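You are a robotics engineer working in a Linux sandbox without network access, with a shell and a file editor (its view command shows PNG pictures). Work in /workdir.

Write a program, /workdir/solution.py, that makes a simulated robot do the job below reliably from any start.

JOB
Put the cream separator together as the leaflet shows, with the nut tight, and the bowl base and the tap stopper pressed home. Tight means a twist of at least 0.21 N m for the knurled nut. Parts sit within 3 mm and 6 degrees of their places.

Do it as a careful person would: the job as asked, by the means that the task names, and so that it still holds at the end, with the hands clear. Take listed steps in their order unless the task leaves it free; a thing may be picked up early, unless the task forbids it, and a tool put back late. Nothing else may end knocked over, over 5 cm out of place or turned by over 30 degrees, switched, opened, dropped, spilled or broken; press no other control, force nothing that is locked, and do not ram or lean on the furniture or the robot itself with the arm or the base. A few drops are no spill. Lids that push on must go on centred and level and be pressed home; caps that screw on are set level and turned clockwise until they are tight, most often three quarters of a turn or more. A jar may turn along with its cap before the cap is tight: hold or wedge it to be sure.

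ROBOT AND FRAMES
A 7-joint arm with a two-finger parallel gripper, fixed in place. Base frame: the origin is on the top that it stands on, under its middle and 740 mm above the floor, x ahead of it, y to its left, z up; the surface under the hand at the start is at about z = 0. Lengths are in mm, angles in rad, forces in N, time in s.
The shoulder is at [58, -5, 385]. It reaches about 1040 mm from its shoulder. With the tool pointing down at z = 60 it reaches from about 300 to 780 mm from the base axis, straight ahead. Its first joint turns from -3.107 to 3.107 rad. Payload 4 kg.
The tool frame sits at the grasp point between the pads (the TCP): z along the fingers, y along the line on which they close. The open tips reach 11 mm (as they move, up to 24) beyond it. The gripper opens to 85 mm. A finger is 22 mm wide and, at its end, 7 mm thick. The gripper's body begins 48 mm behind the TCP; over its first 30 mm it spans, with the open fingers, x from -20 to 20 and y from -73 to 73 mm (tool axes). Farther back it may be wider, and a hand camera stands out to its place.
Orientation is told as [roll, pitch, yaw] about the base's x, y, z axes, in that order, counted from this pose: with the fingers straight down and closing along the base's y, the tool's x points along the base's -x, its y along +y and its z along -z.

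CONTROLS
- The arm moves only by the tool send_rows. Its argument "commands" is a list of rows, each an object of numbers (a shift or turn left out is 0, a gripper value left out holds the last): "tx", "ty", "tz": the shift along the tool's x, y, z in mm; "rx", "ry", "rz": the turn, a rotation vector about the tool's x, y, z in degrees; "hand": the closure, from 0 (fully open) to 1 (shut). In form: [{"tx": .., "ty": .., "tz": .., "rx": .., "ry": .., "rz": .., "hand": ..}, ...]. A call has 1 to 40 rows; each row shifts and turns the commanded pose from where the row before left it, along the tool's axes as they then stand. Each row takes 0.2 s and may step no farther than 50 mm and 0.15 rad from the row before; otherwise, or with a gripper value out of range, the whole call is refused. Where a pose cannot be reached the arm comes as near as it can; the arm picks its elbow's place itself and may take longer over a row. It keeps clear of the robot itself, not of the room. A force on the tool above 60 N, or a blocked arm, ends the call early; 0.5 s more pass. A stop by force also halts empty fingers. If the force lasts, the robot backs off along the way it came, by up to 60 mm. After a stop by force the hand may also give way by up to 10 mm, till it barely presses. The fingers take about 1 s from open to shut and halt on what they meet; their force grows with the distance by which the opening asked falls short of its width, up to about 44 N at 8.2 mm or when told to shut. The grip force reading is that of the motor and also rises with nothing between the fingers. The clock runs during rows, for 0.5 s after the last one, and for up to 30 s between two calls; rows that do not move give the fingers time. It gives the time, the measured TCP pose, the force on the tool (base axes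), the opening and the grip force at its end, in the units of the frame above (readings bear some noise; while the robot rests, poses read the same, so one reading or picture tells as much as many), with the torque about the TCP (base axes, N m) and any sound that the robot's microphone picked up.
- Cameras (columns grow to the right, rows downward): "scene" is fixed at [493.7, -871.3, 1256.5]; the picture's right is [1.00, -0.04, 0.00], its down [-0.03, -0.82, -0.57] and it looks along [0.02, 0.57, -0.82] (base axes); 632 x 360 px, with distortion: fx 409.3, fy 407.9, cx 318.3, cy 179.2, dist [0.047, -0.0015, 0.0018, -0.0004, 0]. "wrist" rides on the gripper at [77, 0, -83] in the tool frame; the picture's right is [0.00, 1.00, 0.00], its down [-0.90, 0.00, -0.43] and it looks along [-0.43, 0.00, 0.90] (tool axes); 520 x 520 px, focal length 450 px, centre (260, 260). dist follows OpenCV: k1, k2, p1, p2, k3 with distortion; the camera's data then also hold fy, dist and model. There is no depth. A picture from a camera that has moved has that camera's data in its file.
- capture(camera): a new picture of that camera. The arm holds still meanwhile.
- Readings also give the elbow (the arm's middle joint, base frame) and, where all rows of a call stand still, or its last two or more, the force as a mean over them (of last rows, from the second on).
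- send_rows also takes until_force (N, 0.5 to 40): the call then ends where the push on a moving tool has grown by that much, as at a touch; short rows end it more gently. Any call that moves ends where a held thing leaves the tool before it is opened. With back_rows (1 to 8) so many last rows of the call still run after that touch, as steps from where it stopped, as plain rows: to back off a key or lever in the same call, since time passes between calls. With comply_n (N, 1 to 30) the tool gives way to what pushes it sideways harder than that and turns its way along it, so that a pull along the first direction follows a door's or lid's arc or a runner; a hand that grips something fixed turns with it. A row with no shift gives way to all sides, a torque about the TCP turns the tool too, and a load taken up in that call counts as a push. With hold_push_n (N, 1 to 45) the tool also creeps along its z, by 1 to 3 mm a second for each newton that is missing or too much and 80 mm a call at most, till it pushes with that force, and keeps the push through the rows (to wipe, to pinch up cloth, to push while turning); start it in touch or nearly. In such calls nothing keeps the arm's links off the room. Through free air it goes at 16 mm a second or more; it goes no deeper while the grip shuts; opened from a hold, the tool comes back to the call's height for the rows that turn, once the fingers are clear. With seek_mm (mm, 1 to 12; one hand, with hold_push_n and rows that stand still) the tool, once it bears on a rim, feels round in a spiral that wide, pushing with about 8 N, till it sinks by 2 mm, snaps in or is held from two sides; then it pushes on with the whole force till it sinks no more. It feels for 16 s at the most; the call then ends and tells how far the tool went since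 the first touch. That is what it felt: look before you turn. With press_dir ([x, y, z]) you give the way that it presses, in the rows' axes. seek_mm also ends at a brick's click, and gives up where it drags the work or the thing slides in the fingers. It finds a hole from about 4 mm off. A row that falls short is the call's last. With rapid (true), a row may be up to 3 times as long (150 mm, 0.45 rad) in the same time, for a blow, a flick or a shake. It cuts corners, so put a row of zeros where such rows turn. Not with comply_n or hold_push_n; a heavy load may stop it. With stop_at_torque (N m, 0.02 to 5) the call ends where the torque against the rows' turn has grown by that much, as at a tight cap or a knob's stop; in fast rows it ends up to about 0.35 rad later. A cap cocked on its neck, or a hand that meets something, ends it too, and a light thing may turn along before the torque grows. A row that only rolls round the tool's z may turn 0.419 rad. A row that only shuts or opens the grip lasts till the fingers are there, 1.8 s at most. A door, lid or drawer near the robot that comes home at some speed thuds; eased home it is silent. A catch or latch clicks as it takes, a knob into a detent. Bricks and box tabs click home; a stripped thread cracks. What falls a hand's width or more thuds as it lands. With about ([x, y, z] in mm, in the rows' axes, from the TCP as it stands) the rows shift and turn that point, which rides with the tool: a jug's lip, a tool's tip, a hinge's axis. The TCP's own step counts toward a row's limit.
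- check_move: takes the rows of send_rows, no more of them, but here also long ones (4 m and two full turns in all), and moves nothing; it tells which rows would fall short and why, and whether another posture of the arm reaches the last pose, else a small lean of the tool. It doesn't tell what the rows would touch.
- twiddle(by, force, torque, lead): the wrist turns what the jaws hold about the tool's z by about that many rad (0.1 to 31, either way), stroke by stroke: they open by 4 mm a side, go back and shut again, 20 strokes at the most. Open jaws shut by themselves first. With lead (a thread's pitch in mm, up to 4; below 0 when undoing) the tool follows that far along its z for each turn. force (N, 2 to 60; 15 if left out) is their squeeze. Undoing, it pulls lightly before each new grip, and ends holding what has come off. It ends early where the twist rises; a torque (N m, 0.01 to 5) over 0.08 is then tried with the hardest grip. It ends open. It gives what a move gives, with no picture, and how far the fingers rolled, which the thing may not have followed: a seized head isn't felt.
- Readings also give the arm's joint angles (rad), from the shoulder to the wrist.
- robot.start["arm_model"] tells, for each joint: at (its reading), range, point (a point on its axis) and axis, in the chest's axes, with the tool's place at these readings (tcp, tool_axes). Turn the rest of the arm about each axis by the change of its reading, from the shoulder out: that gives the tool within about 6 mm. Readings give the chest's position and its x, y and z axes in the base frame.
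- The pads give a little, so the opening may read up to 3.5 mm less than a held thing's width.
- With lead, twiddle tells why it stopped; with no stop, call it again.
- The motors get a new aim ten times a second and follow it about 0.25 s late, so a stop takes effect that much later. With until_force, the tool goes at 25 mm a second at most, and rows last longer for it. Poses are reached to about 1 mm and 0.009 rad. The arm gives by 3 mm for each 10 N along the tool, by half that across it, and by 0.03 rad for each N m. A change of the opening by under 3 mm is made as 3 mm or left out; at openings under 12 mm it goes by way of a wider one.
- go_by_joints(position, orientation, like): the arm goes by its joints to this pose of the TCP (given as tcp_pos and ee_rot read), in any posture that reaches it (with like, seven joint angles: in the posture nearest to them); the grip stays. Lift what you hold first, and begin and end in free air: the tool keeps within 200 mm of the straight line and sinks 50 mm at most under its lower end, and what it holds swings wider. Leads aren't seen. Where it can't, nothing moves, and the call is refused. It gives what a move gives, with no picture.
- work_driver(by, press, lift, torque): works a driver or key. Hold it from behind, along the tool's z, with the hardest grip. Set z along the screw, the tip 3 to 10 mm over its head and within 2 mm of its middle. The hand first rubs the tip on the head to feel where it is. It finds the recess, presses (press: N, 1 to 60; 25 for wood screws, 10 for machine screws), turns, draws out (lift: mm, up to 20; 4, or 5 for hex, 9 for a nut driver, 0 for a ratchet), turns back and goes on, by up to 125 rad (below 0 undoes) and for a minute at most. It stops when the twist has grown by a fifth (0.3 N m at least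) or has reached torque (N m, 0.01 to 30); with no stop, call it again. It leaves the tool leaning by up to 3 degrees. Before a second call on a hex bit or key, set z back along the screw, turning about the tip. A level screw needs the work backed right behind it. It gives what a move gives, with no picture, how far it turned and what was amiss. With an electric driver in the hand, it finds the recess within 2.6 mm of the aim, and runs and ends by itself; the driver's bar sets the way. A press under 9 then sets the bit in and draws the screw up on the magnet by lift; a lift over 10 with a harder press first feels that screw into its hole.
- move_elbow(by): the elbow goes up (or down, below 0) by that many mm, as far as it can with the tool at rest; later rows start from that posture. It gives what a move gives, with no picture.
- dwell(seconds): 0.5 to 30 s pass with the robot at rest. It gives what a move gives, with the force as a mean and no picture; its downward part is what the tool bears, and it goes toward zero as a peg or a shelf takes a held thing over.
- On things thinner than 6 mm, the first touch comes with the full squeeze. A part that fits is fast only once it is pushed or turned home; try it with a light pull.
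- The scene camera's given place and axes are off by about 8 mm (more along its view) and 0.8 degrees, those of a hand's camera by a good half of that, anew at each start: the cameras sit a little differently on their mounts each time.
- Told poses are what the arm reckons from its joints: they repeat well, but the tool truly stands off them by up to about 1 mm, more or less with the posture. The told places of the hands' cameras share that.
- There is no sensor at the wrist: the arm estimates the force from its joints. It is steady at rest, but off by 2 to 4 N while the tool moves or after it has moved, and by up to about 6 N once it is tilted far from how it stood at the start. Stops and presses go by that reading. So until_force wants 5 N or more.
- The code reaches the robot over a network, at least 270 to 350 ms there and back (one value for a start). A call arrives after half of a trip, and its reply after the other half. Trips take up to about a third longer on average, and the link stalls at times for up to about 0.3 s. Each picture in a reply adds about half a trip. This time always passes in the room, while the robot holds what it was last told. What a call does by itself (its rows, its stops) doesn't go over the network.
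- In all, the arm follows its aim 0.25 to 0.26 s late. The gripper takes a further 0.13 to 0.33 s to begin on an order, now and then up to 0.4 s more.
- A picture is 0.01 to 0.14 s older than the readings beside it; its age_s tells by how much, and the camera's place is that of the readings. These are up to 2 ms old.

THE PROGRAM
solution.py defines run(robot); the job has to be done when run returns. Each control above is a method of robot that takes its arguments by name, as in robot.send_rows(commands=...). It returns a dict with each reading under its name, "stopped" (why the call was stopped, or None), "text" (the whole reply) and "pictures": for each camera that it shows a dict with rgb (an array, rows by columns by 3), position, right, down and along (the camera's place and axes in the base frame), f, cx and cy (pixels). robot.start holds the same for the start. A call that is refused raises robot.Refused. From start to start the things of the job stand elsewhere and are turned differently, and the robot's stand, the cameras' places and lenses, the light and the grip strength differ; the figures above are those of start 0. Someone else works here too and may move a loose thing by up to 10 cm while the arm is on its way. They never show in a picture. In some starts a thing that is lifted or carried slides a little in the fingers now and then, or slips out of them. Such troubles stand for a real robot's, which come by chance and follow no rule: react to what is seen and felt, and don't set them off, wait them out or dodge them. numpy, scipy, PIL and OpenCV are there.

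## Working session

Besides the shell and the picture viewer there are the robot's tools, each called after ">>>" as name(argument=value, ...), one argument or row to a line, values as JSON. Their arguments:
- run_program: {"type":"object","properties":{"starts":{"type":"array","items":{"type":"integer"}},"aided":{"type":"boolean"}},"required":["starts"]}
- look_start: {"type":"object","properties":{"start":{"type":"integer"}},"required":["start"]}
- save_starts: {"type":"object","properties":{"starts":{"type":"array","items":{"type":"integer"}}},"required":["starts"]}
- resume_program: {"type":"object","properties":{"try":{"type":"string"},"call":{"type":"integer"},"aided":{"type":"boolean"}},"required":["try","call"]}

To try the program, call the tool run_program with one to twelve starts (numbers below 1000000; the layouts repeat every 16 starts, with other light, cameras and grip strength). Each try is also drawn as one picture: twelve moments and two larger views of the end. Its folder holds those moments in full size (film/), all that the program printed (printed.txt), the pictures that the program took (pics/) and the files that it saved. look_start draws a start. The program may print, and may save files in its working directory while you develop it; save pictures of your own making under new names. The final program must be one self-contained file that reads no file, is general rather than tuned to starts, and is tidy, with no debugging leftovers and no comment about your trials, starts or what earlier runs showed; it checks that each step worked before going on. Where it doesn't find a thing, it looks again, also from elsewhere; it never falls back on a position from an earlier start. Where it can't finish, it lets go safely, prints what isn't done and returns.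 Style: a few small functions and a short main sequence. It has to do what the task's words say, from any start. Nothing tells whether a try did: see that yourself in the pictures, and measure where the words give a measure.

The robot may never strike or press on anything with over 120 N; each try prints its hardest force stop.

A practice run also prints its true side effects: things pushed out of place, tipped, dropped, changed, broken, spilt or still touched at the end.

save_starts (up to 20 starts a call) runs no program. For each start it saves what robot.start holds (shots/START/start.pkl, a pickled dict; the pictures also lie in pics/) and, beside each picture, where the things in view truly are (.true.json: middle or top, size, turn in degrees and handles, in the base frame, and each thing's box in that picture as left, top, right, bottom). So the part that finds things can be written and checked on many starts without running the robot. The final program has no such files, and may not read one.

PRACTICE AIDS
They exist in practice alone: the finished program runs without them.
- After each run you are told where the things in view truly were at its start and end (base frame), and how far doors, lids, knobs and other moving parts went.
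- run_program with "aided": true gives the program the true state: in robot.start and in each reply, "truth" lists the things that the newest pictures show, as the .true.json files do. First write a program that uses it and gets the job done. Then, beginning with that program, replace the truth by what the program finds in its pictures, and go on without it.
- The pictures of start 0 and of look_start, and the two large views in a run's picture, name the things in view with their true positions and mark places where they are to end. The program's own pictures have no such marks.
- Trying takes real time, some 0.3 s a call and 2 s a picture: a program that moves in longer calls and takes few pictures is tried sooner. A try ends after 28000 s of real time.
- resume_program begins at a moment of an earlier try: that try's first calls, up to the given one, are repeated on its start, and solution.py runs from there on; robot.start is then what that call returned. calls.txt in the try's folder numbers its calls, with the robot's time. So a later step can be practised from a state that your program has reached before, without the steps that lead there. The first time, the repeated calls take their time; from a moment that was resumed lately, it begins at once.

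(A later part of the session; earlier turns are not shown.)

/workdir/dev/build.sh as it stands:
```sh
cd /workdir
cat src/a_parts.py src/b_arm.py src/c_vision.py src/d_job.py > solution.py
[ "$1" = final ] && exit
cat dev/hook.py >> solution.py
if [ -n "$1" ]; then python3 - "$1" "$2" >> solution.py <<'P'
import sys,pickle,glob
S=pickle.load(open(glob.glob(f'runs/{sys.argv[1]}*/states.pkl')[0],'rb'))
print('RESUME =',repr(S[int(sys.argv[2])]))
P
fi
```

```bash
cd /workdir && ls && wc -l src/*.py dev/*.py dev/build.sh && cat src/a_parts.py src/b_arm.py
```

```text
data
dev
pics
runs
shots
solution.py
src
start0
tmp
  184 src/a_parts.py
  118 src/b_arm.py
  289 src/c_vision.py
  390 src/d_job.py
   43 dev/ba.py
  116 dev/core.py
   85 dev/exp0.py
  105 dev/exp0_full.py
   39 dev/exp1.py
   96 dev/hook.py
   32 dev/kin.py
   38 dev/lib0.py
   40 dev/lib1.py
   58 dev/meas.py
   24 dev/off.py
   10 dev/sheet.py
   26 dev/survey0.py
  210 dev/vis.py
   10 dev/build.sh
 1913 total
"""Puts the cream separator together, finding each part with the hand's camera.

Lengths are in mm and angles in rad. A pose is a point and a matrix of axes, in the base frame.
"""
from dataclasses import dataclass, replace
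from functools import cached_property

import cv2
import numpy as np
from scipy.optimize import least_squares
from scipy.spatial.transform import Rotation


class Trouble(Exception):
    """A step went wrong."""


# Geometry

UP = np.array([0.0, 0.0, 1.0])
UPRIGHT = np.eye(3)


def turn(vector):
    return Rotation.from_rotvec(vector).as_matrix()


def turn_of(matrix):
    return Rotation.from_matrix(matrix).as_rotvec()


def wrap(angle):
    return (angle + np.pi) % (2 * np.pi) - np.pi


def level(angle):
    return np.stack([np.cos(angle), np.sin(angle), 0 * angle], -1)


def angle_of(vector):
    return np.arctan2(vector[1], vector[0])


def apart(points, other):
    """Distance as seen from above."""
    return np.linalg.norm((points - other)[..., :2], axis=-1)


def at_height(point, z):
    return np.array([point[0], point[1], z], float)


def lattice(xs, ys, zs):
    return np.stack(np.meshgrid(xs, ys, zs, indexing="ij"), -1).reshape(-1, 3).astype(float)


def span(half, step):
    return np.arange(-half, half + step / 2, step)


def circle(radius, z, count):
    return level(np.arange(count) * 2 * np.pi / count) * radius + UP * z


def balls(points, radius):
    return np.column_stack([points, np.full(len(points), radius)])


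# The parts

@dataclass(eq=False)
class Part:
    """A round part: its shape and colour, where it belongs and how it is held."""

    name: str
    outline: list                # (radius, height) of the upper side, from the axis outward
    edges: tuple                 # the corners of the outline that show as circles
    paint: tuple                 # (radius, height) of a band in the part's colour
    tint: tuple                  # that colour as log(red / green), log(blue / green), and its slack
    seat: float = 0              # height of the foot in the machine
    width: float = 0             # the gripper's opening on it
    hold: tuple = (0, 0)         # (radius, height) of the top of what is pinched
    bite: float = 0              # how far the fingers reach below that
    leans: tuple = (0, 0.15, 0.3, 0.45, 0.6, -0.15, -0.3)
    rests: tuple = (0, 8)        # heights at which its foot may stand while it is loose
    lowest: float = 0            # the hand has no room to take its foot lower than this
    tube: float = None           # where its tube points, counted from the housing's label
    sides: tuple = ()            # the corners from which a wall that shows in profile runs

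    @property
    def radius(self):
        return max(r for r, _ in self.outline)

    @property
    def height(self):
        return max(z for _, z in self.outline)

    @cached_property
    def rims(self):
        """Points on the circular edges, and the tangents there."""
        points = np.vstack([circle(r, z, int(20 + 1.5 * r)) for r, z in (self.outline[i] for i in self.edges)])
        return points, level(angle_of(points.T) + np.pi / 2)

    @cached_property
    def section(self):
        """The inside of the outline, in cells of a quarter mm."""
        corners = [(self.outline[0][0], 0), *self.outline, (self.outline[-1][0], 0)]
        filled = cv2.fillPoly(np.zeros((400, 400), np.uint8), [np.int32(np.array(corners) * 4)], 1)
        return cv2.erode(filled, np.ones((5, 5)), borderValue=0) > 0

    @cached_property
    def body(self):
        """Balls (x, y, z, radius) that cover the part."""
        line = np.vstack([np.linspace(a, b, int(np.hypot(*np.subtract(a, b)) / 7) + 2)[1:]
                          for a, b in zip(self.outline, self.outline[1:])])
        skin = balls(np.vstack([circle(r, z, int(r) + 3) for r, z in line]), 0)
        return skin if self.tube is None else np.r_[skin, balls(lattice(range(60, 113, 4), [0], [12, 23]), 7)]


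GREY = (0.03, -0.13, 0.22)
HOUSING = Part("housing", [(3, 65), (5, 63), (5, 53), (14, 53), (14, 50), (53.5, 50), (53.5, 78), (57, 78),
                           (60, 8), (70, 8), (70, 0)], (3, 6, 7, 9), (35, 50), (0.5, -0.15, 0.35))
BASE = Part("bowl base", [(4.75, 92), (7, 89), (7, 12), (28, 12), (30, 10), (30, 8), (39, 8), (39, 0)],
            (0, 3, 6), (20, 12), GREY, seat=53, width=14, hold=(0, 90), bite=28, sides=(1,))
RING = Part("sealing ring", [(31, 0), (31, 4), (37, 4), (37, 0)], (1, 2), (34, 4), (0.06, -0.17, 0.3),
            seat=61, width=5, hold=(34, 4), bite=7, leans=(0.85,), rests=(18, 0, 8), lowest=65)
DISTRIBUTOR = Part("milk distributor", [(7.25, 55), (9, 55), (9, 17.5), (30, 5.5), (30, 0)], (0, 1, 3),
                   (20, 11), (0.25, -1.0, 0.4), seat=66, width=20.5, hold=(0, 55), bite=20)
DISC = Part("bowl disc", [(11.25, 14), (16, 14), (30, 2), (30, 0)], (0, 1, 2), (23, 8), GREY,
            seat=73.5, width=58, hold=(0, 2), bite=5, leans=(0,), rests=(20, 0, 8), lowest=84)
TOP_DISC = replace(DISC, name="top disc", outline=[(11.25, 22), (16, 22), (16, 14), (30, 2), (30, 0)],
                   edges=(0, 1, 3), seat=101)
HOOD = Part("bowl hood", [(7.4, 68), (21, 68), (21, 56.5), (36, 42), (36, 0)], (0, 1, 3), (15, 68), GREY,
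            seat=65, width=42, hold=(0, 68), bite=11)
NUT = Part("knurled nut", [(7.25, 11), (14.3, 11), (14.3, 0)], (0, 1), (11, 11), (0.15, -0.6, 0.66),
           seat=142.5, width=29.5, hold=(0, 11), bite=8.5)
MILK_SPOUT = Part("milk spout", [(41, 10), (53, 10), (53, 41.5), (57, 41.5), (57, 7)], (0, 2, 3), (47, 10),
                  (-0.3, 0.2, 0.25), seat=71, width=5, hold=(55, 41.5), bite=20, tube=np.radians(-60))
CREAM_SPOUT = Part("cream spout", [(33.5, 10.5), (53, 10.5), (53, 45), (57, 45), (57, 7)], (0, 2, 3), (44, 10.5),
                   (0.14, -0.75, 0.35), seat=105.5, width=5, hold=(55, 45), bite=22, tube=np.radians(75))
CHAMBER = Part("float chamber", [(0, 10), (26.5, 10), (26.5, 18), (29.5, 18), (29.5, 10), (53, 10), (53, 37),
                                 (57, 37), (57, 7)], (2, 3, 6, 7), (41, 10), GREY,
               seat=143, width=5, hold=(55, 37), bite=19)
FLOAT = Part("float", [(0, 23), (6.3, 23), (6.3, 11), (25, 11), (25, 0)], (1, 3), (17, 11), (0.5, -0.55, 0.35),
             seat=153, width=13.5, hold=(0, 23), bite=10.5)
TANK = Part("milk tank", [(8, 28), (12, 28), (12, 10), (54, 10), (77, 38), (77, 73), (80, 73), (80, 38)],
            (0, 1, 3, 5, 6), (35, 10), GREY, seat=173, width=5, hold=(78.5, 73), bite=25)
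STOPPER = Part("tap stopper", [(0, 80), (9, 80), (11, 78), (11, 66), (5.8, 63), (5.8, 4), (4, 0)], (2, 3, 6),
               (0, 72), GREY, seat=183.5, width=21.7, hold=(0, 72), bite=9, sides=(2, 4),
               leans=(-0.2, -0.35, -0.5, -0.65, -0.8))

LEAFLET_ORDER = [BASE, RING, DISTRIBUTOR, *[DISC] * 7, TOP_DISC, HOOD, NUT, MILK_SPOUT, CREAM_SPOUT,
                 CHAMBER, FLOAT, TANK, STOPPER]
DISC_PITCH = 3.9
NUT_TIGHT_SEAT = 133.5


@dataclass(eq=False)
class Thing:
    """A part at a pose. Its z runs up its axis from the foot, and its x along its tube."""

    part: Part
    foot: np.ndarray
    axes: np.ndarray

    def place(self, points):
        return self.foot + points @ self.axes.T

    def moved(self, shift, spin=UPRIGHT, about=None):
        about = self.foot if about is None else about
        return Thing(self.part, about + shift + spin @ (self.foot - about), spin @ self.axes)

    def stood_up(self):
        return Thing(self.part, self.foot, Rotation.align_vectors(UP, self.axes[:, 2])[0].as_matrix() @ self.axes)

    @property
    def body(self):
        return balls(self.place(self.part.body[:, :3]), self.part.body[:, 3])

    @property
    def grip_point(self):
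        return self.place(UP * self.part.hold[1])


# The arm

FLIP = np.diag([1.0, -1.0, -1.0])
SHOULDER = np.array([58.0, 0.0, 385.0])
UPPER_ARM, FOREARM, HAND = 421.0, 314.0, 309.5
CAMERA_AT = np.array([77.0, 0.0, -83.0])
CAMERA_ALONG = np.array([-0.43, 0.0, 0.9])


def bearing(point):
    return angle_of(point - SHOULDER)


def tool_axes(heading, lean=0.0, roll=0.0):
    """The camera's side faces the heading; the fingers lean toward it."""
    return Rotation.from_euler("ZYX", [heading, -lean, roll]).as_matrix() @ FLIP


def tool_angles(axes):
    (xx, _, _), (yx, _, _), (zx, zy, zz) = axes @ FLIP
    return np.array([np.arctan2(yx, xx), np.arcsin(np.clip(zx, -1, 1)), np.arctan2(zy, zz)])


def tip_reach(opening):
    """How far the finger tips stand beyond the TCP."""
    return np.sqrt(57.5**2 - (opening / 2 - 5.5) ** 2) - 33


def strain(point, axes):
    """How awkward a pose is for the arm with its elbow up; infinite where it is out of reach."""
    wrist = point - HAND * axes[:, 2] - SHOULDER
    stretch, out = np.linalg.norm(wrist), level(angle_of(wrist))
    swing = wrap(tool_angles(axes)[0] - bearing(point))
    if not 255 < stretch < 722 or abs(swing) > 2.7 or apart(wrist, 0) < 150:
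        return np.inf
    bend = np.arccos((stretch**2 + FOREARM**2 - UPPER_ARM**2) / (2 * stretch * FOREARM))
    pitch = np.arcsin(wrist[2] / stretch) - bend
    forearm = out * np.cos(pitch) + UP * np.sin(pitch)
    hinge = np.cross(forearm, axes[:, 2])
    hinge = hinge * np.sign(hinge @ np.cross(UP, out) + 0.5 * np.linalg.norm(hinge))
    flex, roll = np.arccos(forearm @ axes[:, 2]), np.arctan2(hinge @ axes[:, 0], -hinge @ axes[:, 1])
    if flex > 1.9 or abs(roll) > 2.75:
        return np.inf
    return (0.1 * swing**2 + max(0, abs(roll) - 2.3) * 3 + max(0, flex - 1.5) * 2
            + max(0, stretch - 680) / 20 + max(0, 300 - stretch) / 30)


def between(start, end, step, swing=0.0):
    """Poses on the straight way to the end. The hand turns the way round that its last joint allows."""
    first, last = tool_angles(start[1]), tool_angles(end[1])
    first[0] = bearing(start[0]) + swing + wrap(first[0] - bearing(start[0]) - swing)
    last[0] = bearing(end[0]) + wrap(last[0] - bearing(end[0]))
    count = int(max(np.linalg.norm(end[0] - start[0]), np.abs(last - first).sum() * step / 0.14) / step) + 1
    return [(start[0] + u * (end[0] - start[0]), tool_axes(*first + u * (last - first)))
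            for u in np.arange(1, count + 1) / count]


def viewpoint(target, distance, swing, leans):
    """The first pose in reach from which the camera has the target in its clear field."""
    for lean in leans:
        axes = tool_axes(bearing(target) + swing, lean)
        point = target - axes @ (CAMERA_AT + distance * (CAMERA_ALONG + [0.1, 0, 0]))
        if strain(point, axes) < 3:
            return point, axes
    return None


class Arm:
    def __init__(self, robot):
        self.robot = robot
        self.note(robot.start)
        self.aim = self.pose
        self.asked = self.opening
        self.load = None

    def note(self, reply):
        self.reply, self.opening = reply, reply["gripper_width"]
        self.point = np.array(reply["tcp_pos"], float)
        self.axes = Rotation.from_euler("xyz", reply["ee_rot"]).as_matrix() @ np.diag([-1.0, 1.0, -1.0])
        self.pose = self.point, self.axes
        return reply

    def send(self, point, axes=None, step=40, **options):
        """Heads straight for a pose, and tells whether the arm got there."""
        axes = self.aim[1] if axes is None else axes
        poses = [self.aim, *between(self.aim, (point, axes), step, self.reply["joint angles"][6] / 2)]
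        names = "tx", "ty", "tz", "rx", "ry", "rz"
        rows = [dict(zip(names, np.r_[a.T @ (q - p), np.degrees(turn_of(a.T @ b))].tolist()))
                for (p, a), (q, b) in zip(poses, poses[1:])]
        for i in range(0, len(rows), 40):
            if self.note(self.robot.send_rows(commands=rows[i:i + 40], **options))["stopped"]:
                break
        off, askew = self.point - point, turn_of(self.axes @ axes.T)
        there = np.linalg.norm(off) < 2.5 and np.linalg.norm(askew) < 0.025 and not self.reply["stopped"]
        share = 0.25 if there else 1
        self.aim = point + share * off, turn(share * askew) @ axes
        if self.load is not None and self.opening < self.load - 3:
            self.load = None
            raise Trouble("it slipped out of the fingers")
        return there

    def move(self, point, axes=None, step=40):
        axes = self.aim[1] if axes is None else axes
        if not any(self.send(point, axes, step) for _ in range(3)):
            raise Trouble("the arm did not get where it was sent")

    def rise(self, z):
        if z > self.point[2] + 2:
            self.move(at_height(self.aim[0], z), step=20)

    def grip(self, opening):
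        opening = np.clip(opening, 0, 85)
        self.load = None
        if opening != self.asked:
            self.note(self.robot.send_rows(commands=[{"hand": float(1 - opening / 85)}]))
            self.asked = opening
```

```bash
cd /workdir && cat src/c_vision.py
```

```text
# Seeing

def finger_blocks(opening):
    """Corners of four blocks that cover the fingers and their links, in the tool frame."""
    inner, tip = opening / 2 - 1, tip_reach(opening)
    pad = np.r_[lattice([-12, 12], [inner, inner + 11], [tip + 1]), lattice([-12, 12], [inner, inner + 17], [tip - 40])]
    link = np.r_[lattice([-14, 16], [inner, inner + 28], [tip - 36]), lattice([-19, 19], [inner, 73], [-55])]
    return [block * [1, side, 1] for block in (pad, link) for side in (1, -1)]


def sample(image, pixels):
    flat = pixels.reshape(-1, 2).astype(np.float32)
    rows = np.pad(flat, ((0, 1000 - len(flat) % 1000), (0, 0))).reshape(-1, 1000, 2)
    values = cv2.remap(image, rows, None, cv2.INTER_LINEAR).reshape(-1, *image.shape[2:])
    return values[:len(flat)].reshape(pixels.shape[:-1] + image.shape[2:])


class View:
    """A picture of the hand's camera, and where it was taken."""

    def __init__(self, picture, pose, opening, mount):
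        axes = np.column_stack([picture[name] for name in ("right", "down", "along")])
        self.told = np.array(picture["position"], float), Rotation.from_matrix(axes).as_matrix()
        self.focal, self.middle = picture["f"], np.array([picture["cx"], picture["cy"]]) - 0.5
        self.remount(mount)
        rgb = cv2.GaussianBlur(picture["rgb"].astype(np.float32), (0, 0), 0.8)
        dx, dy = cv2.Sobel(rgb, -1, 1, 0) / 8, cv2.Sobel(rgb, -1, 0, 1) / 8
        self.logs = np.log(rgb + 2)
        self.slopes = np.dstack([(dx * dx - dy * dy).sum(2), 2 * (dx * dy).sum(2), (dx * dx + dy * dy).sum(2)])
        self.clear = np.ones(rgb.shape[:2], np.float32)
        for block in finger_blocks(opening):
            hull = cv2.convexHull(self.pixels(pose[0] + block @ pose[1].T).astype(np.int32))
            cv2.fillConvexPoly(self.clear, hull, 0)

    def remount(self, mount):
        """Takes in how the camera sits off its told place: a shift and a turn."""
        at, axes = self.told
        self.at, self.axes = at + axes @ mount[:3], axes @ turn(mount[3:])

    def pixels(self, points):
        local = (points - self.at) @ self.axes
        return local[..., :2] * self.focal / np.maximum(local[..., 2:], 5) + self.middle

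    def shows(self, points):
        return sample(self.clear, self.pixels(points)) > 0.99

    def trace(self, points, tangents):
        """The pixels of points on a line, and the line's normals there."""
        pixels = self.pixels(points)
        along = self.pixels(points + tangents) - pixels
        return pixels, along[..., ::-1] * [1, -1] / (np.linalg.norm(along, axis=-1, keepdims=True) + 1e-9)

    def contrast(self, pixels, normals):
        """The squared slopes across and along a line: their difference and their sum."""
        a, b, total = np.moveaxis(sample(self.slopes, pixels), -1, 0)
        x, y = np.moveaxis(normals, -1, 0)
        return a * (x * x - y * y) + 2 * b * x * y, total

    def support(self, points, tangents):
        """For each row of points, the share that lies on edges of the picture."""
        pixels, normals = self.trace(points, tangents)
        across, total = self.contrast(pixels, normals)
        clear = sample(self.clear, pixels)
        return (clear * (across / (total + 12)).clip(0) ** 3).mean(-1) / (clear.mean(-1) + 0.15)


def colours_at(views, points, facing=UP):
    """The mean log colour of points in the views that show them, and zero where none does."""
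    total, count = 0, 1e-6
    for view in views:
        rays = view.at - points
        shown = view.shows(points) & ((rays * facing).sum(-1) > 0.2 * np.linalg.norm(rays, axis=-1))
        total, count = total + shown[..., None] * sample(view.logs, view.pixels(points)), count + shown
    return total / count[..., None]


def off_tint(part, logs):
    red, blue, slack = part.tint
    return np.hypot(logs[..., 0] - logs[..., 1] - red, logs[..., 2] - logs[..., 1] - blue) / slack


def visible_edges(thing, view):
    """Points and tangents, in the thing's frame, of the edges that the view should show."""
    part, eye = thing.part, (view.at - thing.foot) @ thing.axes
    points, tangents = part.rims
    for i in part.sides:
        (radius, top), (_, bottom) = part.outline[i:i + 2]
        around = angle_of(eye) + np.array([1, -1]) * np.arccos(min(1, radius / apart(eye, 0)))
        walls = (level(around) * radius + np.arange(bottom + 1, top, 2)[:, None, None] * UP).reshape(-1, 3)
        points, tangents = np.r_[points, walls], np.r_[tangents, 0 * walls + UP]
    rays = (eye - points) / np.linalg.norm(eye - points, axis=1, keepdims=True)
    paths = points + np.arange(2, 100, 2)[:, None, None] * rays
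    rows, columns = (np.clip(4 * value, 0, 399).astype(int) for value in (paths[..., 2], apart(paths, 0)))
    shown = ~part.section[rows, columns].any(0) & view.shows(thing.place(points))
    return points[shown], tangents[shown]


def match(thing, view, reach):
    """Pairs the thing's edges with the picture's edges within reach pixels of them."""
    points, tangents = visible_edges(thing, view)
    pixels, normals = view.trace(thing.place(points), tangents @ thing.axes.T)
    steps = span(reach + 1, 0.5)
    across, total = view.contrast(pixels[:, None] + steps[:, None] * normals[:, None], normals[:, None])
    slope = np.sqrt(across.clip(0))
    peak = (slope >= np.roll(slope, 1, 1)) & (slope >= np.roll(slope, -1, 1)) & (abs(steps) <= reach)
    merit = (peak & (across > 0.8 * total + 2)) * slope / (slope + 5) / (1 + (steps / reach) ** 2)
    weights = (slope**4 + 1e-9) * (abs(steps - steps[merit.argmax(1), None]) < 1.1)
    found = pixels + normals * (weights @ steps / weights.sum(1))[:, None]
    good = merit.max(1) > 0
    return view, points[good], found[good], normals[good], len(points)


def misses(thing, matches):
    return np.concatenate([((view.pixels(thing.place(points)) - found) * normals).sum(1)
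                           for view, points, found, normals, _ in matches])


def solve(errors, spread):
    """Robust least squares, over changes that are expected to stay within the spread."""
    def residuals(x):
        error = errors(x * spread)
        return np.r_[0.5 * np.sign(error) * np.sqrt(np.log1p((error / 0.6) ** 2)), x]
    return least_squares(residuals, np.zeros(len(spread)), method="lm", max_nfev=200).x * spread


def fit(thing, views, lift, tilt):
    """Refines a pose whose height and tilt are that unsure. Also tells the share of edges that then match."""
    level_thing = thing.stood_up().axes @ thing.axes.T

    def changed(x):
        return thing.moved(x[:3], turn([x[3], x[4], 0] @ level_thing), thing.grip_point)
    x = np.zeros(5)
    for reach in (4, 2.5, 1.5):
        matches = [match(changed(x), view, reach) for view in views]
        x = solve(lambda x: misses(changed(x), matches), np.array([4, 4, lift, tilt, tilt]))
    return changed(x), (abs(misses(changed(x), matches)) < 1).sum() / (sum(m[-1] for m in matches) + 10)


def locate(guesses, view, shifts, lift, tilt):
    """Tries each guess at each shift, and refines the one that suits the view best."""
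    best = -1, guesses[0]
    for rank, thing in enumerate(guesses):
        points, tangents = visible_edges(thing, view)
        if len(points) > 20:
            some = slice(None, None, len(points) // 120 + 1)
            scores = view.support(shifts[:, None] + thing.place(points[some]), tangents[some] @ thing.axes.T)
            scores -= 0.003 * (np.linalg.norm(shifts, axis=1) + rank)
            best = max(best, (scores.max(), thing.moved(shifts[scores.argmax()])), key=lambda pair: pair[0])
    return fit(best[1], [view], lift, tilt)


def likeness(part, views, feet):
    """For each foot, how well the views agree in colour and edges with the part standing there."""
    found, seen = np.zeros(len(feet)), np.full(len(feet), 0.3)
    points, tangents = (array[::len(array) // 60 + 1] for array in part.rims)
    for view in views:
        inside = np.flatnonzero(view.shows(feet + UP * part.height))
        seen[inside] += 1
        for some in np.array_split(inside, len(inside) // 10000 + 1):
            band = view.pixels(feet[some, None] + circle(*part.paint, 8))
            clear = sample(view.clear, band)
            some = some[(clear * (off_tint(part, sample(view.logs, band)) < 1)).sum(1) > 0.6 * clear.sum(1)]
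            found[some] += view.support(feet[some, None] + points, tangents)
    return found / seen


def aligned_to_tube(thing, views, half):
    """Turns a spout about its axis, by up to half, to where the views show its tube."""
    if thing.part.tube is None:
        return thing
    angles = span(half, 0.01)
    strips = lattice(range(66, 103, 6), [-10, -4, 0, 4, 10], [23.5])
    logs = colours_at(views, thing.place(np.array([strips @ turn(UP * a).T for a in angles])))
    hue = np.array(thing.part.tint[:2]) / np.hypot(*thing.part.tint[:2])
    depth = np.where(logs[..., 1] > 0, (logs[..., ::2] - logs[..., 1:2]) @ hue, np.nan).reshape(len(angles), -1, 5)
    ridge = (depth[..., 1:4].mean(-1) - depth[..., ::4].max(-1)).clip(-0.2, 0.4)
    score = np.convolve(np.nan_to_num(ridge).mean(1), np.hanning(9) / 4, "same")
    return thing if score.max() < 0.07 else thing.moved(0, turn(thing.axes[:, 2] * angles[score.argmax()]))


def calibrate(views, housing):
    """Works out together where the housing stands and how the camera sits on its mount."""
    matches = []
    for view in views:
        if view.shows(housing.place(HOUSING.rims[0])).mean() > 0.6:
            seen, quality = locate([housing], view, lattice(span(20, 1), span(20, 1), [-6, 0, 6]), 6, 0.01)
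            if quality > 0.5:
                matches.append(match(seen, view, 1.5))
    if len(matches) < 4:
        raise Trouble("the housing did not show clearly")

    def errors(x):
        for view in views:
            view.remount(x[3:])
        return misses(housing.moved(x[:3]), matches)
    x = solve(errors, np.array([20, 20, 1.5, 5, 5, 5, 0.01, 0.01, 0.01]))
    errors(x)
    return housing.moved(x[:3]), x[3:]


def find_front(views, foot):
    """The way that the housing's label faces, midway between two of its screws."""
    angles = np.radians(np.arange(360.0))
    out = level(angles)
    wall, flange = (colours_at(views, foot + out * r + UP * z, out)[:, 1] for r, z in ((59, 35), (65, 10)))
    label = np.where(wall > 0, wall - np.median(wall[wall > 0]), 0).clip(0, 0.6)
    beside = np.array([np.roll(flange, 4), np.roll(flange, -4)])
    screw = (flange - beside.max(0)).clip(0, 0.5) * (beside.min(0) > 0)
    score = sum(np.roll(label, k) for k in range(-35, 36)) + 5 * sum(np.roll(screw, k) for k in range(45, 360, 90))
    return angles[score.argmax()]


def find_leaflet(views, housing):
    """Balls that cover the leaflet, which leans back from a long pale edge behind the housing."""
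    strip = lattice(np.arange(-340, -70, 5), span(480, 10), [0])
    best = 0.1, None, None
    for skew in span(0.24, 0.03):
        frame = housing.moved(0, turn(UP * skew))
        behind, before = (colours_at(views, frame.place(strip + [d, 0, 0])) for d in (-5, 5))
        step = (behind - before)[:, 0].clip(-0.3, 0.3) * (behind[:, 0] * before[:, 0] > 0)
        score = cv2.blur(step.reshape(-1, 97), (41, 1), borderType=cv2.BORDER_CONSTANT).ravel()
        best = max(best, (score.max(), frame, strip[score.argmax()]), key=lambda option: option[0])
    _, frame, middle = best
    if frame is None:
        return np.zeros((0, 4))
    sheet = lattice([-8], span(220, 11), range(0, 280, 11))
    return balls(frame.place(middle + sheet - np.outer(sheet[:, 2], [0.48, 0, 0])), 10)


def find_rack(things):
    """The draining board's long axis, and balls that cover it, from the discs and the ring on it."""
    discs = np.array([t.foot for t in things if t.part in (DISC, TOP_DISC) and t.foot[2] > 15])
    rings = [t.foot for t in things if t.part is RING]
    if len(discs) < 6 or not rings:
        raise Trouble("the draining board was not found")
    middle = at_height(discs.mean(0), 0)
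    frame = turn(UP * angle_of(np.linalg.svd(discs - discs.mean(0))[2][0]))
    frame = frame * np.append(np.sign(((rings[0] - middle) @ frame)[:2]), 1)
    board = balls(lattice(range(-156, 235, 6), span(74, 6.15), [7]), 1)
    pegs = balls(lattice(range(-117, 196, 78), [-37.5], [9, 18]), 14)
    rails = balls(lattice(range(156, 235, 4), [17, 49], [15]), 3)
    cover = np.r_[board, pegs, pegs[:-2] * [1, -1, 1, 1], rails]
    return angle_of(frame[:, 0]), balls(middle + cover[:, :3] @ frame.T, cover[:, 3])


def find_stopper(views, feet):
    """The stopper, which lies on its side as a dark shape on a lighter ground."""
    shade = colours_at(views, feet + UP * 12)[:, 1]
    heads = feet[(shade > 0) & (shade < np.median(shade[shade > 0]) - 0.45)] + UP * 12
    inside = np.r_[lattice([0], [-6, 6], [0]), lattice([-60, -45, -30, -15, 0], [0], [0])]
    outside = np.r_[lattice([-55, -38, -20], [-12, 12], [0]), lattice([0], [-17, 17], [0]), [[15, 0, 0]]]
    best = 0.25, None
    for angle in np.radians(range(0, 360, 6)) if len(heads) else ():
        spin = turn(UP * angle)
        dark, light = (colours_at(views, heads[:, None] + p @ spin.T)[..., 1] for p in (inside, outside))
        score = np.sort(light)[:, 1:5].mean(1) - np.sort(np.where(dark > 0, dark, 9))[:, -3:].mean(1)
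        axes = spin @ turn([0, np.pi / 2 - 0.05, 0])
        lying = Thing(STOPPER, heads[score.argmax()] - 72 * axes[:, 2], axes)
        best = max(best, (score.max(), lying), key=lambda option: option[0])
    return [] if best[1] is None else [fit(best[1], views, 5, 0.1)[0]]


def find_things(views, parts, feet):
    """Finds the parts on the given feet, the large ones first. The top disc is the disc with a collar."""
    kinds = [DISC if part is TOP_DISC else part for part in parts]
    things = []
    for part in sorted(dict.fromkeys(kinds), key=lambda part: -part.radius * (part is not RING)):
        wanted = len(things) + kinds.count(part)
        if part is STOPPER:
            things += find_stopper(views, feet[::2])
        for z in part.rests:
            scores = likeness(part, views, feet + UP * z) if len(things) < wanted and part is not STOPPER else []
            while len(things) < wanted and np.max(scores, initial=0) > 0.33:
                thing, _ = fit(Thing(part, feet[scores.argmax()] + UP * z, UPRIGHT), views, 0.1, 1e-4)
                things.append(aligned_to_tube(thing, views, 3.3))
                free = apart(feet, thing.foot) > part.radius + 5
                feet, scores = feet[free], scores[free]
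    discs = [thing for thing in things if thing.part is DISC]
    if discs and TOP_DISC in parts:
        max(discs, key=lambda disc: collar(disc, views)).part = TOP_DISC
    return things


def collar(disc, views):
    """How much better a disc fits as the top disc than as a plain one."""
    top, plain = (fit(replace(disc, part=part), views, 0.1, 1e-4)[1] for part in (TOP_DISC, DISC))
    return top - plain
```

```bash
cd /workdir && cat src/d_job.py
```

```text
# Planning grasps

SPARE_OPENING = 11


def hand_boxes(opening):
    """Lower and upper corners of boxes that cover one half of the hand, in the tool frame."""
    inner, tip = opening / 2, tip_reach(opening)
    return np.array([[(-11, inner, tip - 14), (11, inner + 9, tip)],
                     [(-11, inner, tip - 38), (11, inner + 14, tip - 14)],
                     [(-18, inner, tip - 52), (18, inner + 26, tip - 38)],
                     [(-20, -73, -78), (20, 73, -48)],
                     [(-45, -50, -320), (45, 50, -78)],
                     [(58, -20, -105), (97, 20, -66)],
                     [(-68, -48, -170), (84, 48, -112)]])


def crowding(point, axes, opening, obstacles):
    """Grows as the hand comes close to the obstacles, which are balls."""
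    local = (obstacles[:, :3] - point) @ axes
    near = (abs(local[:, :2]) < 125).all(1) & (local[:, 2] < 55)
    local, radii = local[near], obstacles[near, 3]
    local[:, 1] = abs(local[:, 1])
    low, high = hand_boxes(opening).transpose(1, 0, 2)[:, :, None]
    outside = np.maximum(low - local, local - high)
    gaps = (np.linalg.norm(outside.clip(0), axis=-1) + outside.max(-1).clip(None, 0)).min(0) - radii
    return np.exp(-gaps.clip(-3) / 2.5).sum() * 0.5


def pinch(thing, heading, lean, side):
    """The hand's pose that has the pinched surface in the middle of what the pads cover."""
    part, axes, top = thing.part, tool_axes(heading, lean), thing.grip_point
    bite = min(part.bite, top[2] - 1)
    cos, tan = np.cos(lean), max(abs(np.tan(lean)), 1e-6)
    middle = (min(22 * cos, bite / tan) - bite * tan) / 2 - 11 * cos
    tips = top + side * part.hold[0] * axes[:, 1] - np.sign(lean) * middle * level(heading)
    return tips + UP * (11 * cos * tan - bite) - axes[:, 2] * tip_reach(part.width), axes


def carrying(pose, thing, goal):
    """The hand's pose that brings a thing, held at the given pose, to the goal."""
    spin = goal.axes @ thing.axes.T
    return goal.foot + spin @ (pose[0] - thing.foot), spin @ pose[1]


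@dataclass
class Plan:
    cost: float
    thing: Thing
    grasp: tuple    # heading, lean and side
    goal: Thing


# The job

SURVEY_SPOTS = [(-90, -400), (170, -430), (170, -150), (-90, -130), (-90, 150), (170, 130), (150, 400), (-90, 420)]
HOUSING_VIEWS = [(0, 0, 170), (-1.1, 0.4, 230), (-2.2, 0, 150), (0, -0.3, 250), (1.1, 0.4, 170), (2.2, 0, 230)]
PARTS_TOP = 95


class Job:
    def __init__(self, robot):
        self.robot, self.arm = robot, Arm(robot)
        self.mount = np.zeros(6)
        self.todo, self.loose, self.stack = list(LEAFLET_ORDER), [], []
        self.random = np.random.default_rng(0)

    # Looking

    def look(self):
        picture = self.robot.capture(camera="wrist")["pictures"]["wrist"]
        return View(picture, self.arm.pose, self.arm.opening, self.mount)

    def look_down_on(self, target, distance=450, swing=0.0):
        pose = viewpoint(target, distance, swing, (0.3, 0.15, 0.45, 0, 0.6, -0.2, 0.75, -0.4))
        if pose is not None:
            self.arm.send(*pose)
        return self.look()

    def find_housing(self):
        self.arm.rise(400)
        self.arm.grip(85)
        for angle in (0, 0.7, -0.7, 1.4, -1.4, 2.1, -2.1, 0.35, -0.35, 1.05, -1.05):
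            target = at_height(SHOULDER + 480 * level(angle), 0)
            view = self.look_down_on(target, 480)
            feet = target + lattice(span(280, 2), span(280, 2), [0])
            scores = likeness(HOUSING, [view], feet)
            if scores.max() > 0.22:
                break
        else:
            raise Trouble("the housing was not found")
        housing = Thing(HOUSING, feet[scores.argmax()], UPRIGHT)
        views = [view]
        for swing, lean, z in HOUSING_VIEWS:
            self.arm.send(at_height(housing.foot, z), tool_axes(bearing(housing.foot) + swing, lean))
            views.append(self.look())
        housing, self.mount = calibrate(views, housing)
        self.housing = housing.moved(0, turn(UP * find_front(views, housing.foot)))
        self.stack = [self.housing]
        return views

    def take_stock(self):
        """Finds the housing, and around it the parts and what else stands in the way."""
        views = self.find_housing()
        around = self.look_around()
        self.housing, self.mount = calibrate(views + around, self.housing)
        self.housing = self.stack[0] = Thing(HOUSING, self.housing.foot, turn(UP * find_front(views + around, self.housing.foot)))
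        self.find_loose(around)
        for _ in range(2):
            if len(self.loose) < len(self.todo):
                around = around + self.look_around(shift=70)
                self.find_loose(around)
        self.rack_heading, rack = find_rack(self.loose)
        self.fixtures = np.r_[rack, find_leaflet(around, self.housing)]
        self.free_spots = [t.foot for t in self.loose if t.part.radius > 38]

    def look_around(self, shift=0):
        self.go_home()
        spots = np.array(SURVEY_SPOTS) + self.random.uniform(-shift, shift, (len(SURVEY_SPOTS), 2))
        views = [self.look_down_on(self.housing.place(np.array([*spot, 0]))) for spot in spots]
        self.go_home()
        return views

    def find_loose(self, views):
        feet = self.housing.place(lattice(np.arange(-270, 320, 2.5), span(620, 2.5), [0])) * [1, 1, 0]
        feet = feet[(apart(feet, SHOULDER) > 160) & (apart(feet, self.housing.foot) > 75)]
        self.loose = find_things(views, self.todo, feet)

    def sight(self, thing, half):
        """Looks at a loose thing, which should be within half of where it was."""
        view, lying = self.look(), thing.part.sides == STOPPER.sides
        guesses = [thing.moved(0, turn(UP * a), thing.grip_point) for a in (0, 0.05, -0.05, 0.1, -0.1)[:5 if lying else 1]]
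        shifts = lattice(span(half, 1), span(half, 1), [-4, 0, 4] if lying else [0])
        seen, quality = locate(guesses, view, shifts, *((3, 0.05) if lying else (0.1, 1e-4)))
        if quality < 0.45:
            raise Trouble("it is not where it was")
        return aligned_to_tube(seen, [view], 0.4)

    def sight_held(self, thing):
        """Looks how a thing sits between the fingers, where it may have slid or tipped."""
        view, (point, axes) = self.look(), self.arm.pose
        pivot = point + axes[:, 2] * 15
        guesses = [thing.moved(0, turn(axes[:, 1] * a), pivot) for a in sorted(span(0.3, 0.05), key=abs)]
        shifts = lattice(span(8, 1), [-1, 0, 1], np.arange(-6, 13, 1.5)) @ axes.T
        seen, quality = locate(guesses, view, shifts, 2, 0.02)
        return aligned_to_tube(seen, [view], 0.4) if quality > 0.4 else thing

    # Moving

    def ceiling(self, point):
        """The height of what may stand under the hand at this point."""
        top = max(PARTS_TOP, *(thing.foot[2] + thing.part.height for thing in self.stack))
        return top if apart(point, self.housing.foot) < 260 else PARTS_TOP

    def route(self, start, end, hang):
        """Poses from above the start to above the end, for a hand with that much hanging under its TCP."""
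        poses = [(at_height(point, max(point[2], self.ceiling(point) + hang)), axes) for point, axes in (start, end)]
        low, high = sorted(poses, key=lambda pose: pose[0][2])
        for point, axes in between(low, high, 20):
            if self.ceiling(point) + hang > point[2] + 1:
                return [poses[0], (at_height(point, self.ceiling(point) + hang), axes), poses[1]]
        return poses

    def travel(self, point, axes, hang=45, step=40):
        above, *onward = self.route(self.arm.aim, (point, axes), hang)
        self.arm.rise(above[0][2])
        for pose in onward:
            self.arm.move(*pose, step)

    def go_home(self):
        self.travel(at_height(self.housing.foot, 370), tool_axes(bearing(self.housing.foot)))
        self.arm.grip(85)

    def plan(self, things, goals, boldness=0.0):
        """Chooses among the ways to pinch one of the things and to bring it to one of its goals."""
        others = [t.body for t in self.loose + self.stack if apart(t.foot, things[0].foot) > 1e-6]
        stack = [t.body for t in self.stack if t.foot is not things[0].foot]
        tube = things[0].body[things[0].part.body[:, 3] > 0]
        obstacles = np.vstack([self.fixtures, tube, *others, *stack])
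        at_start, at_end = (obstacles[apart(obstacles[:, :3], t.foot) < 330] for t in (things[0], goals(things[0])[0]))
        picks = []
        for thing in things:
            for grasp in self.grasps(thing):
                pose = pinch(thing, *grasp)
                cost = strain(*pose) + 2 * abs(grasp[1]) + boldness * self.random.random()
                if cost < np.inf:
                    picks.append((cost + crowding(*pose, thing.part.width + SPARE_OPENING, at_start), thing, grasp, pose))
        best, least = Plan(np.inf, None, None, None), np.inf
        for cost, thing, grasp, pose in sorted(picks, key=lambda pick: pick[0])[:80]:
            for goal in goals(thing):
                end = carrying(pose, thing, goal)
                total = cost + strain(*end)
                if total < best.cost:
                    total += crowding(*end, thing.part.width + SPARE_OPENING, at_end)
                if total < best.cost and self.passable(pose, end, hang_of(thing, pose, goal, end)):
                    best = Plan(total, thing, grasp, goal)
        if best.thing is None:
            raise Trouble("it is out of reach")
        return best

    def grasps(self, thing):
        headings = self.rack_heading + np.radians(range(0, 360, 180 if thing.part is RING else 15))
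        if thing.axes[2, 2] < 0.5:
            headings = angle_of(thing.axes[:, 2]) + np.array([0] if thing.part is STOPPER else [0, np.pi])
        sides = (1, -1) if thing.part.hold[0] else (1,)
        return [(heading, lean, side) for heading in headings for lean in thing.part.leans for side in sides]

    def passable(self, start, end, hang):
        route = self.route(start, end, hang)
        return all(strain(*pose) < np.inf for a, b in zip(route, route[1:]) for pose in [a, *between(a, b, 150)])

    def seats(self, thing):
        """The poses in the machine that will do for the thing."""
        part, upright = thing.part, thing.stood_up()
        z = part.seat + DISC_PITCH * (part is DISC) * sum(t.part is DISC for t in self.stack)
        turns = np.radians(range(0, 360, 15))
        if part.tube is not None:
            turns = [angle_of(self.housing.axes[:, 0]) + part.tube - angle_of(upright.axes[:, 0])]
        return [Thing(part, self.housing.foot + UP * z, turn(UP * a) @ upright.axes) for a in turns]

    # Handling

    def pick(self, plan):
        """Takes hold of the thing, and tells where it then is."""
        arm, part = self.arm, plan.thing.part
        point, axes = pinch(plan.thing, *plan.grasp)
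        self.travel(point + UP * 60, axes)
        arm.grip(part.width + SPARE_OPENING)
        thing = self.sight(plan.thing, 14)
        turned = turn_of(thing.axes @ plan.thing.axes.T)[2]
        point, axes = pinch(thing, plan.grasp[0] + turned, *plan.grasp[1:])
        arm.move(at_height(point, arm.aim[0][2]), axes)
        if not arm.send(point, step=10, until_force=8):
            if arm.point[2] > point[2] + 4:
                raise Trouble("the fingers met something on their way down")
            arm.move(arm.aim[0] + UP * 1.5)
        seen = self.sight(thing, 6)
        if apart(seen.grip_point, thing.grip_point) > 4:
            raise Trouble("it has moved")
        arm.grip(part.width - 9)
        if abs(arm.opening - part.width) > 3:
            raise Trouble("the fingers missed it")
        arm.load = arm.opening
        return thing.moved(axes[:, 1] * ((arm.point - point) @ axes[:, 1]))

    def put(self, thing, goal):
        """Carries what the hand has just taken hold of to the goal, lowers it till it bears, and lets go."""
        arm, start = self.arm, self.arm.pose
        end = carrying(start, thing, goal)
        hang = hang_of(thing, start, goal, end)
        arm.move(arm.aim[0] + UP * 25, step=8)
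        self.travel(*end, hang, step=30)
        above = arm.point[2]
        for nudge in [0 * UP, 0 * UP, *circle(2, 0, 5)]:
            spin = arm.axes @ start[1].T
            thing = self.sight_held(thing.moved(arm.point - start[0], spin, start[0]))
            start = arm.pose
            if self.lower(thing, goal.moved(nudge)):
                break
            arm.rise(above)
        else:
            raise Trouble("it would not go onto its seat")
        arm.grip(thing.part.width + SPARE_OPENING - 1)

    def lower(self, thing, goal):
        arm, part = self.arm, thing.part
        point, axes = carrying(arm.pose, thing, goal)
        arm.move(at_height(point, arm.aim[0][2] + point[2] - arm.point[2] + thing.foot[2] - goal.foot[2]), axes)
        short = max(part.lowest - goal.foot[2], -5) if goal.foot[2] > 40 else -3
        arm.send(point + UP * short, step=10, until_force=7)
        return arm.point[2] < point[2] + max(short, 0) + 3.5

    def inspect(self, seat):
        """Looks how a part sits in the machine. Gives None where it is not there."""
        part = seat.part
        target, distance, swing = seat.foot + UP * part.height, 150 + 1.4 * part.radius, 0
        if part.tube is not None:
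            target, distance = target + 30 * seat.axes[:, 0], 270
            swing = np.clip(wrap(angle_of(seat.axes[:, 0]) - bearing(target)), -2.2, 2.2)
        self.travel(*viewpoint(target, distance, swing, (0, 0.2, 0.4)))
        self.arm.grip(85)
        view = self.look()
        tilts = [0 * UP, *circle(0.07, 0, 6)]
        seen, quality = locate([seat.moved(0, turn(t)) for t in tilts], view,
                               lattice(span(6, 1), span(6, 1), np.arange(-2, 13, 2)), 2, 0.02)
        return aligned_to_tube(seen, [view], 1.5) if quality > 0.4 else None

    def press_home(self, thing):
        """Pushes on the top of a part with shut fingers till it clicks in."""
        arm, top = self.arm, thing.foot[2] + thing.part.height + tip_reach(0)
        self.travel(at_height(thing.foot, top + 20), tool_axes(bearing(thing.foot)))
        arm.grip(0)
        arm.move(at_height(thing.foot, top + 8))
        arm.send(at_height(thing.foot, top - 20), step=5, until_force=40)
        if abs(arm.point[2] - top) > 3.5:
            raise Trouble("it did not go home")

    def tighten(self, nut):
        arm, axes = self.arm, tool_axes(bearing(nut.foot))
        for _ in range(8):
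            point = at_height(self.housing.foot, nut.foot[2] + 2.5 + tip_reach(NUT.width))
            self.travel(point + UP * 20, axes)
            arm.grip(NUT.width + SPARE_OPENING)
            arm.send(point, step=10, until_force=8)
            reply = arm.note(self.robot.twiddle(by=16, force=20, torque=0.3, lead=1.5))
            arm.aim, arm.asked = arm.pose, None
            nut = self.inspect(nut.moved(UP * (arm.point[2] - point[2])))
            if nut is None:
                break
            if "torque asked for" in reply["text"] and nut.foot[2] < self.housing.foot[2] + NUT_TIGHT_SEAT + 2.5:
                return nut
        raise Trouble("it did not screw down tight")

    def lay_ready(self, stopper):
        """Lays the stopper in the open, so that the hand can take it by its head and stand it up."""
        options = []
        for spot in self.free_spots:
            for angle in bearing(spot) + np.array([-0.8, 0, 0.8]):
                axes = turn(UP * angle) @ turn([0, np.pi / 2 - 0.09, 0])
                lying = Thing(STOPPER, at_height(spot, 4.3) - 40 * level(angle), axes)
                try:
                    options.append((self.plan([lying], self.seats).cost + strain(*pinch(lying, angle, 0, 1)), lying))
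                except Trouble:
                    continue
        ready = min(options, key=lambda option: option[0])[1]
        spin = turn(UP * angle_of(ready.axes[:, 2])) @ turn([0, np.arccos(ready.axes[2, 2]) - np.arccos(stopper.axes[2, 2]), 0]) @ turn(-UP * angle_of(stopper.axes[:, 2]))
        holds = [replace(STOPPER, leans=(0, 0.2, -0.2))] + [
            replace(STOPPER, leans=(0, 0.2, -0.2), width=11.6, hold=(0, z), bite=5) for z in (50, 38, 26)]
        plan = self.plan([replace(stopper, part=part) for part in holds], lambda t: [Thing(t.part, ready.foot, spin @ t.axes)])
        self.put(self.pick(plan), plan.goal)
        stopper.foot, stopper.axes = plan.goal.foot, plan.goal.axes

    def fit_in(self, thing, boldness):
        if thing.part is STOPPER and thing.axes[2, 2] < 0.5:
            self.lay_ready(thing)
        plan = self.plan([thing], self.seats, boldness)
        self.put(self.pick(plan), plan.goal)
        return plan.goal

    def install(self, part):
        for attempt in range(6):
            things = [thing for thing in self.loose if thing.part is part]
            if not things:
                self.find_loose(self.look_around(shift=20 * attempt))
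                continue
            thing = min(things, key=lambda thing: apart(thing.foot, self.housing.foot))
            try:
                seat = self.fit_in(thing, attempt)
                self.loose.remove(thing)
                seen = self.inspect(seat)
                if seen is None:
                    raise Trouble("it is not in the machine")
                if not sits_well(seen, seat):
                    self.loose.append(seen)
                    continue
                if part in (BASE, STOPPER):
                    self.press_home(seat)
                self.stack.append(self.tighten(seen) if part is NUT else seat)
                self.todo.remove(part)
                return
            except Trouble as trouble:
                print(f"{part.name}: {trouble}")
                self.let_go()
                self.loose = []
        raise Trouble(f"the {part.name} could not be put in")

    def let_go(self):
        self.arm.grip(self.arm.opening + SPARE_OPENING)
        self.go_home()


def hang_of(thing, start, goal, end):
    """How high the TCP has to pass over things, with the thing in the fingers."""
    return max(start[0][2] - thing.foot[2], end[0][2] - goal.foot[2], 25) + 20


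def sits_well(thing, seat):
    tilt, twist = np.arccos(min(1, thing.axes[2, 2])), turn_of(thing.axes @ seat.axes.T)[2]
    return apart(thing.foot, seat.foot) < 2.7 and abs(thing.foot[2] - seat.foot[2]) < 3 and max(tilt, abs(twist)) < 0.07


def run(robot):
    job = Job(robot)
    try:
        job.take_stock()
        for part in LEAFLET_ORDER:
            job.install(part)
        job.go_home()
    except Trouble as trouble:
        print(f"Stopped because {trouble}. Not done: {', '.join(part.name for part in job.todo)}.")
```

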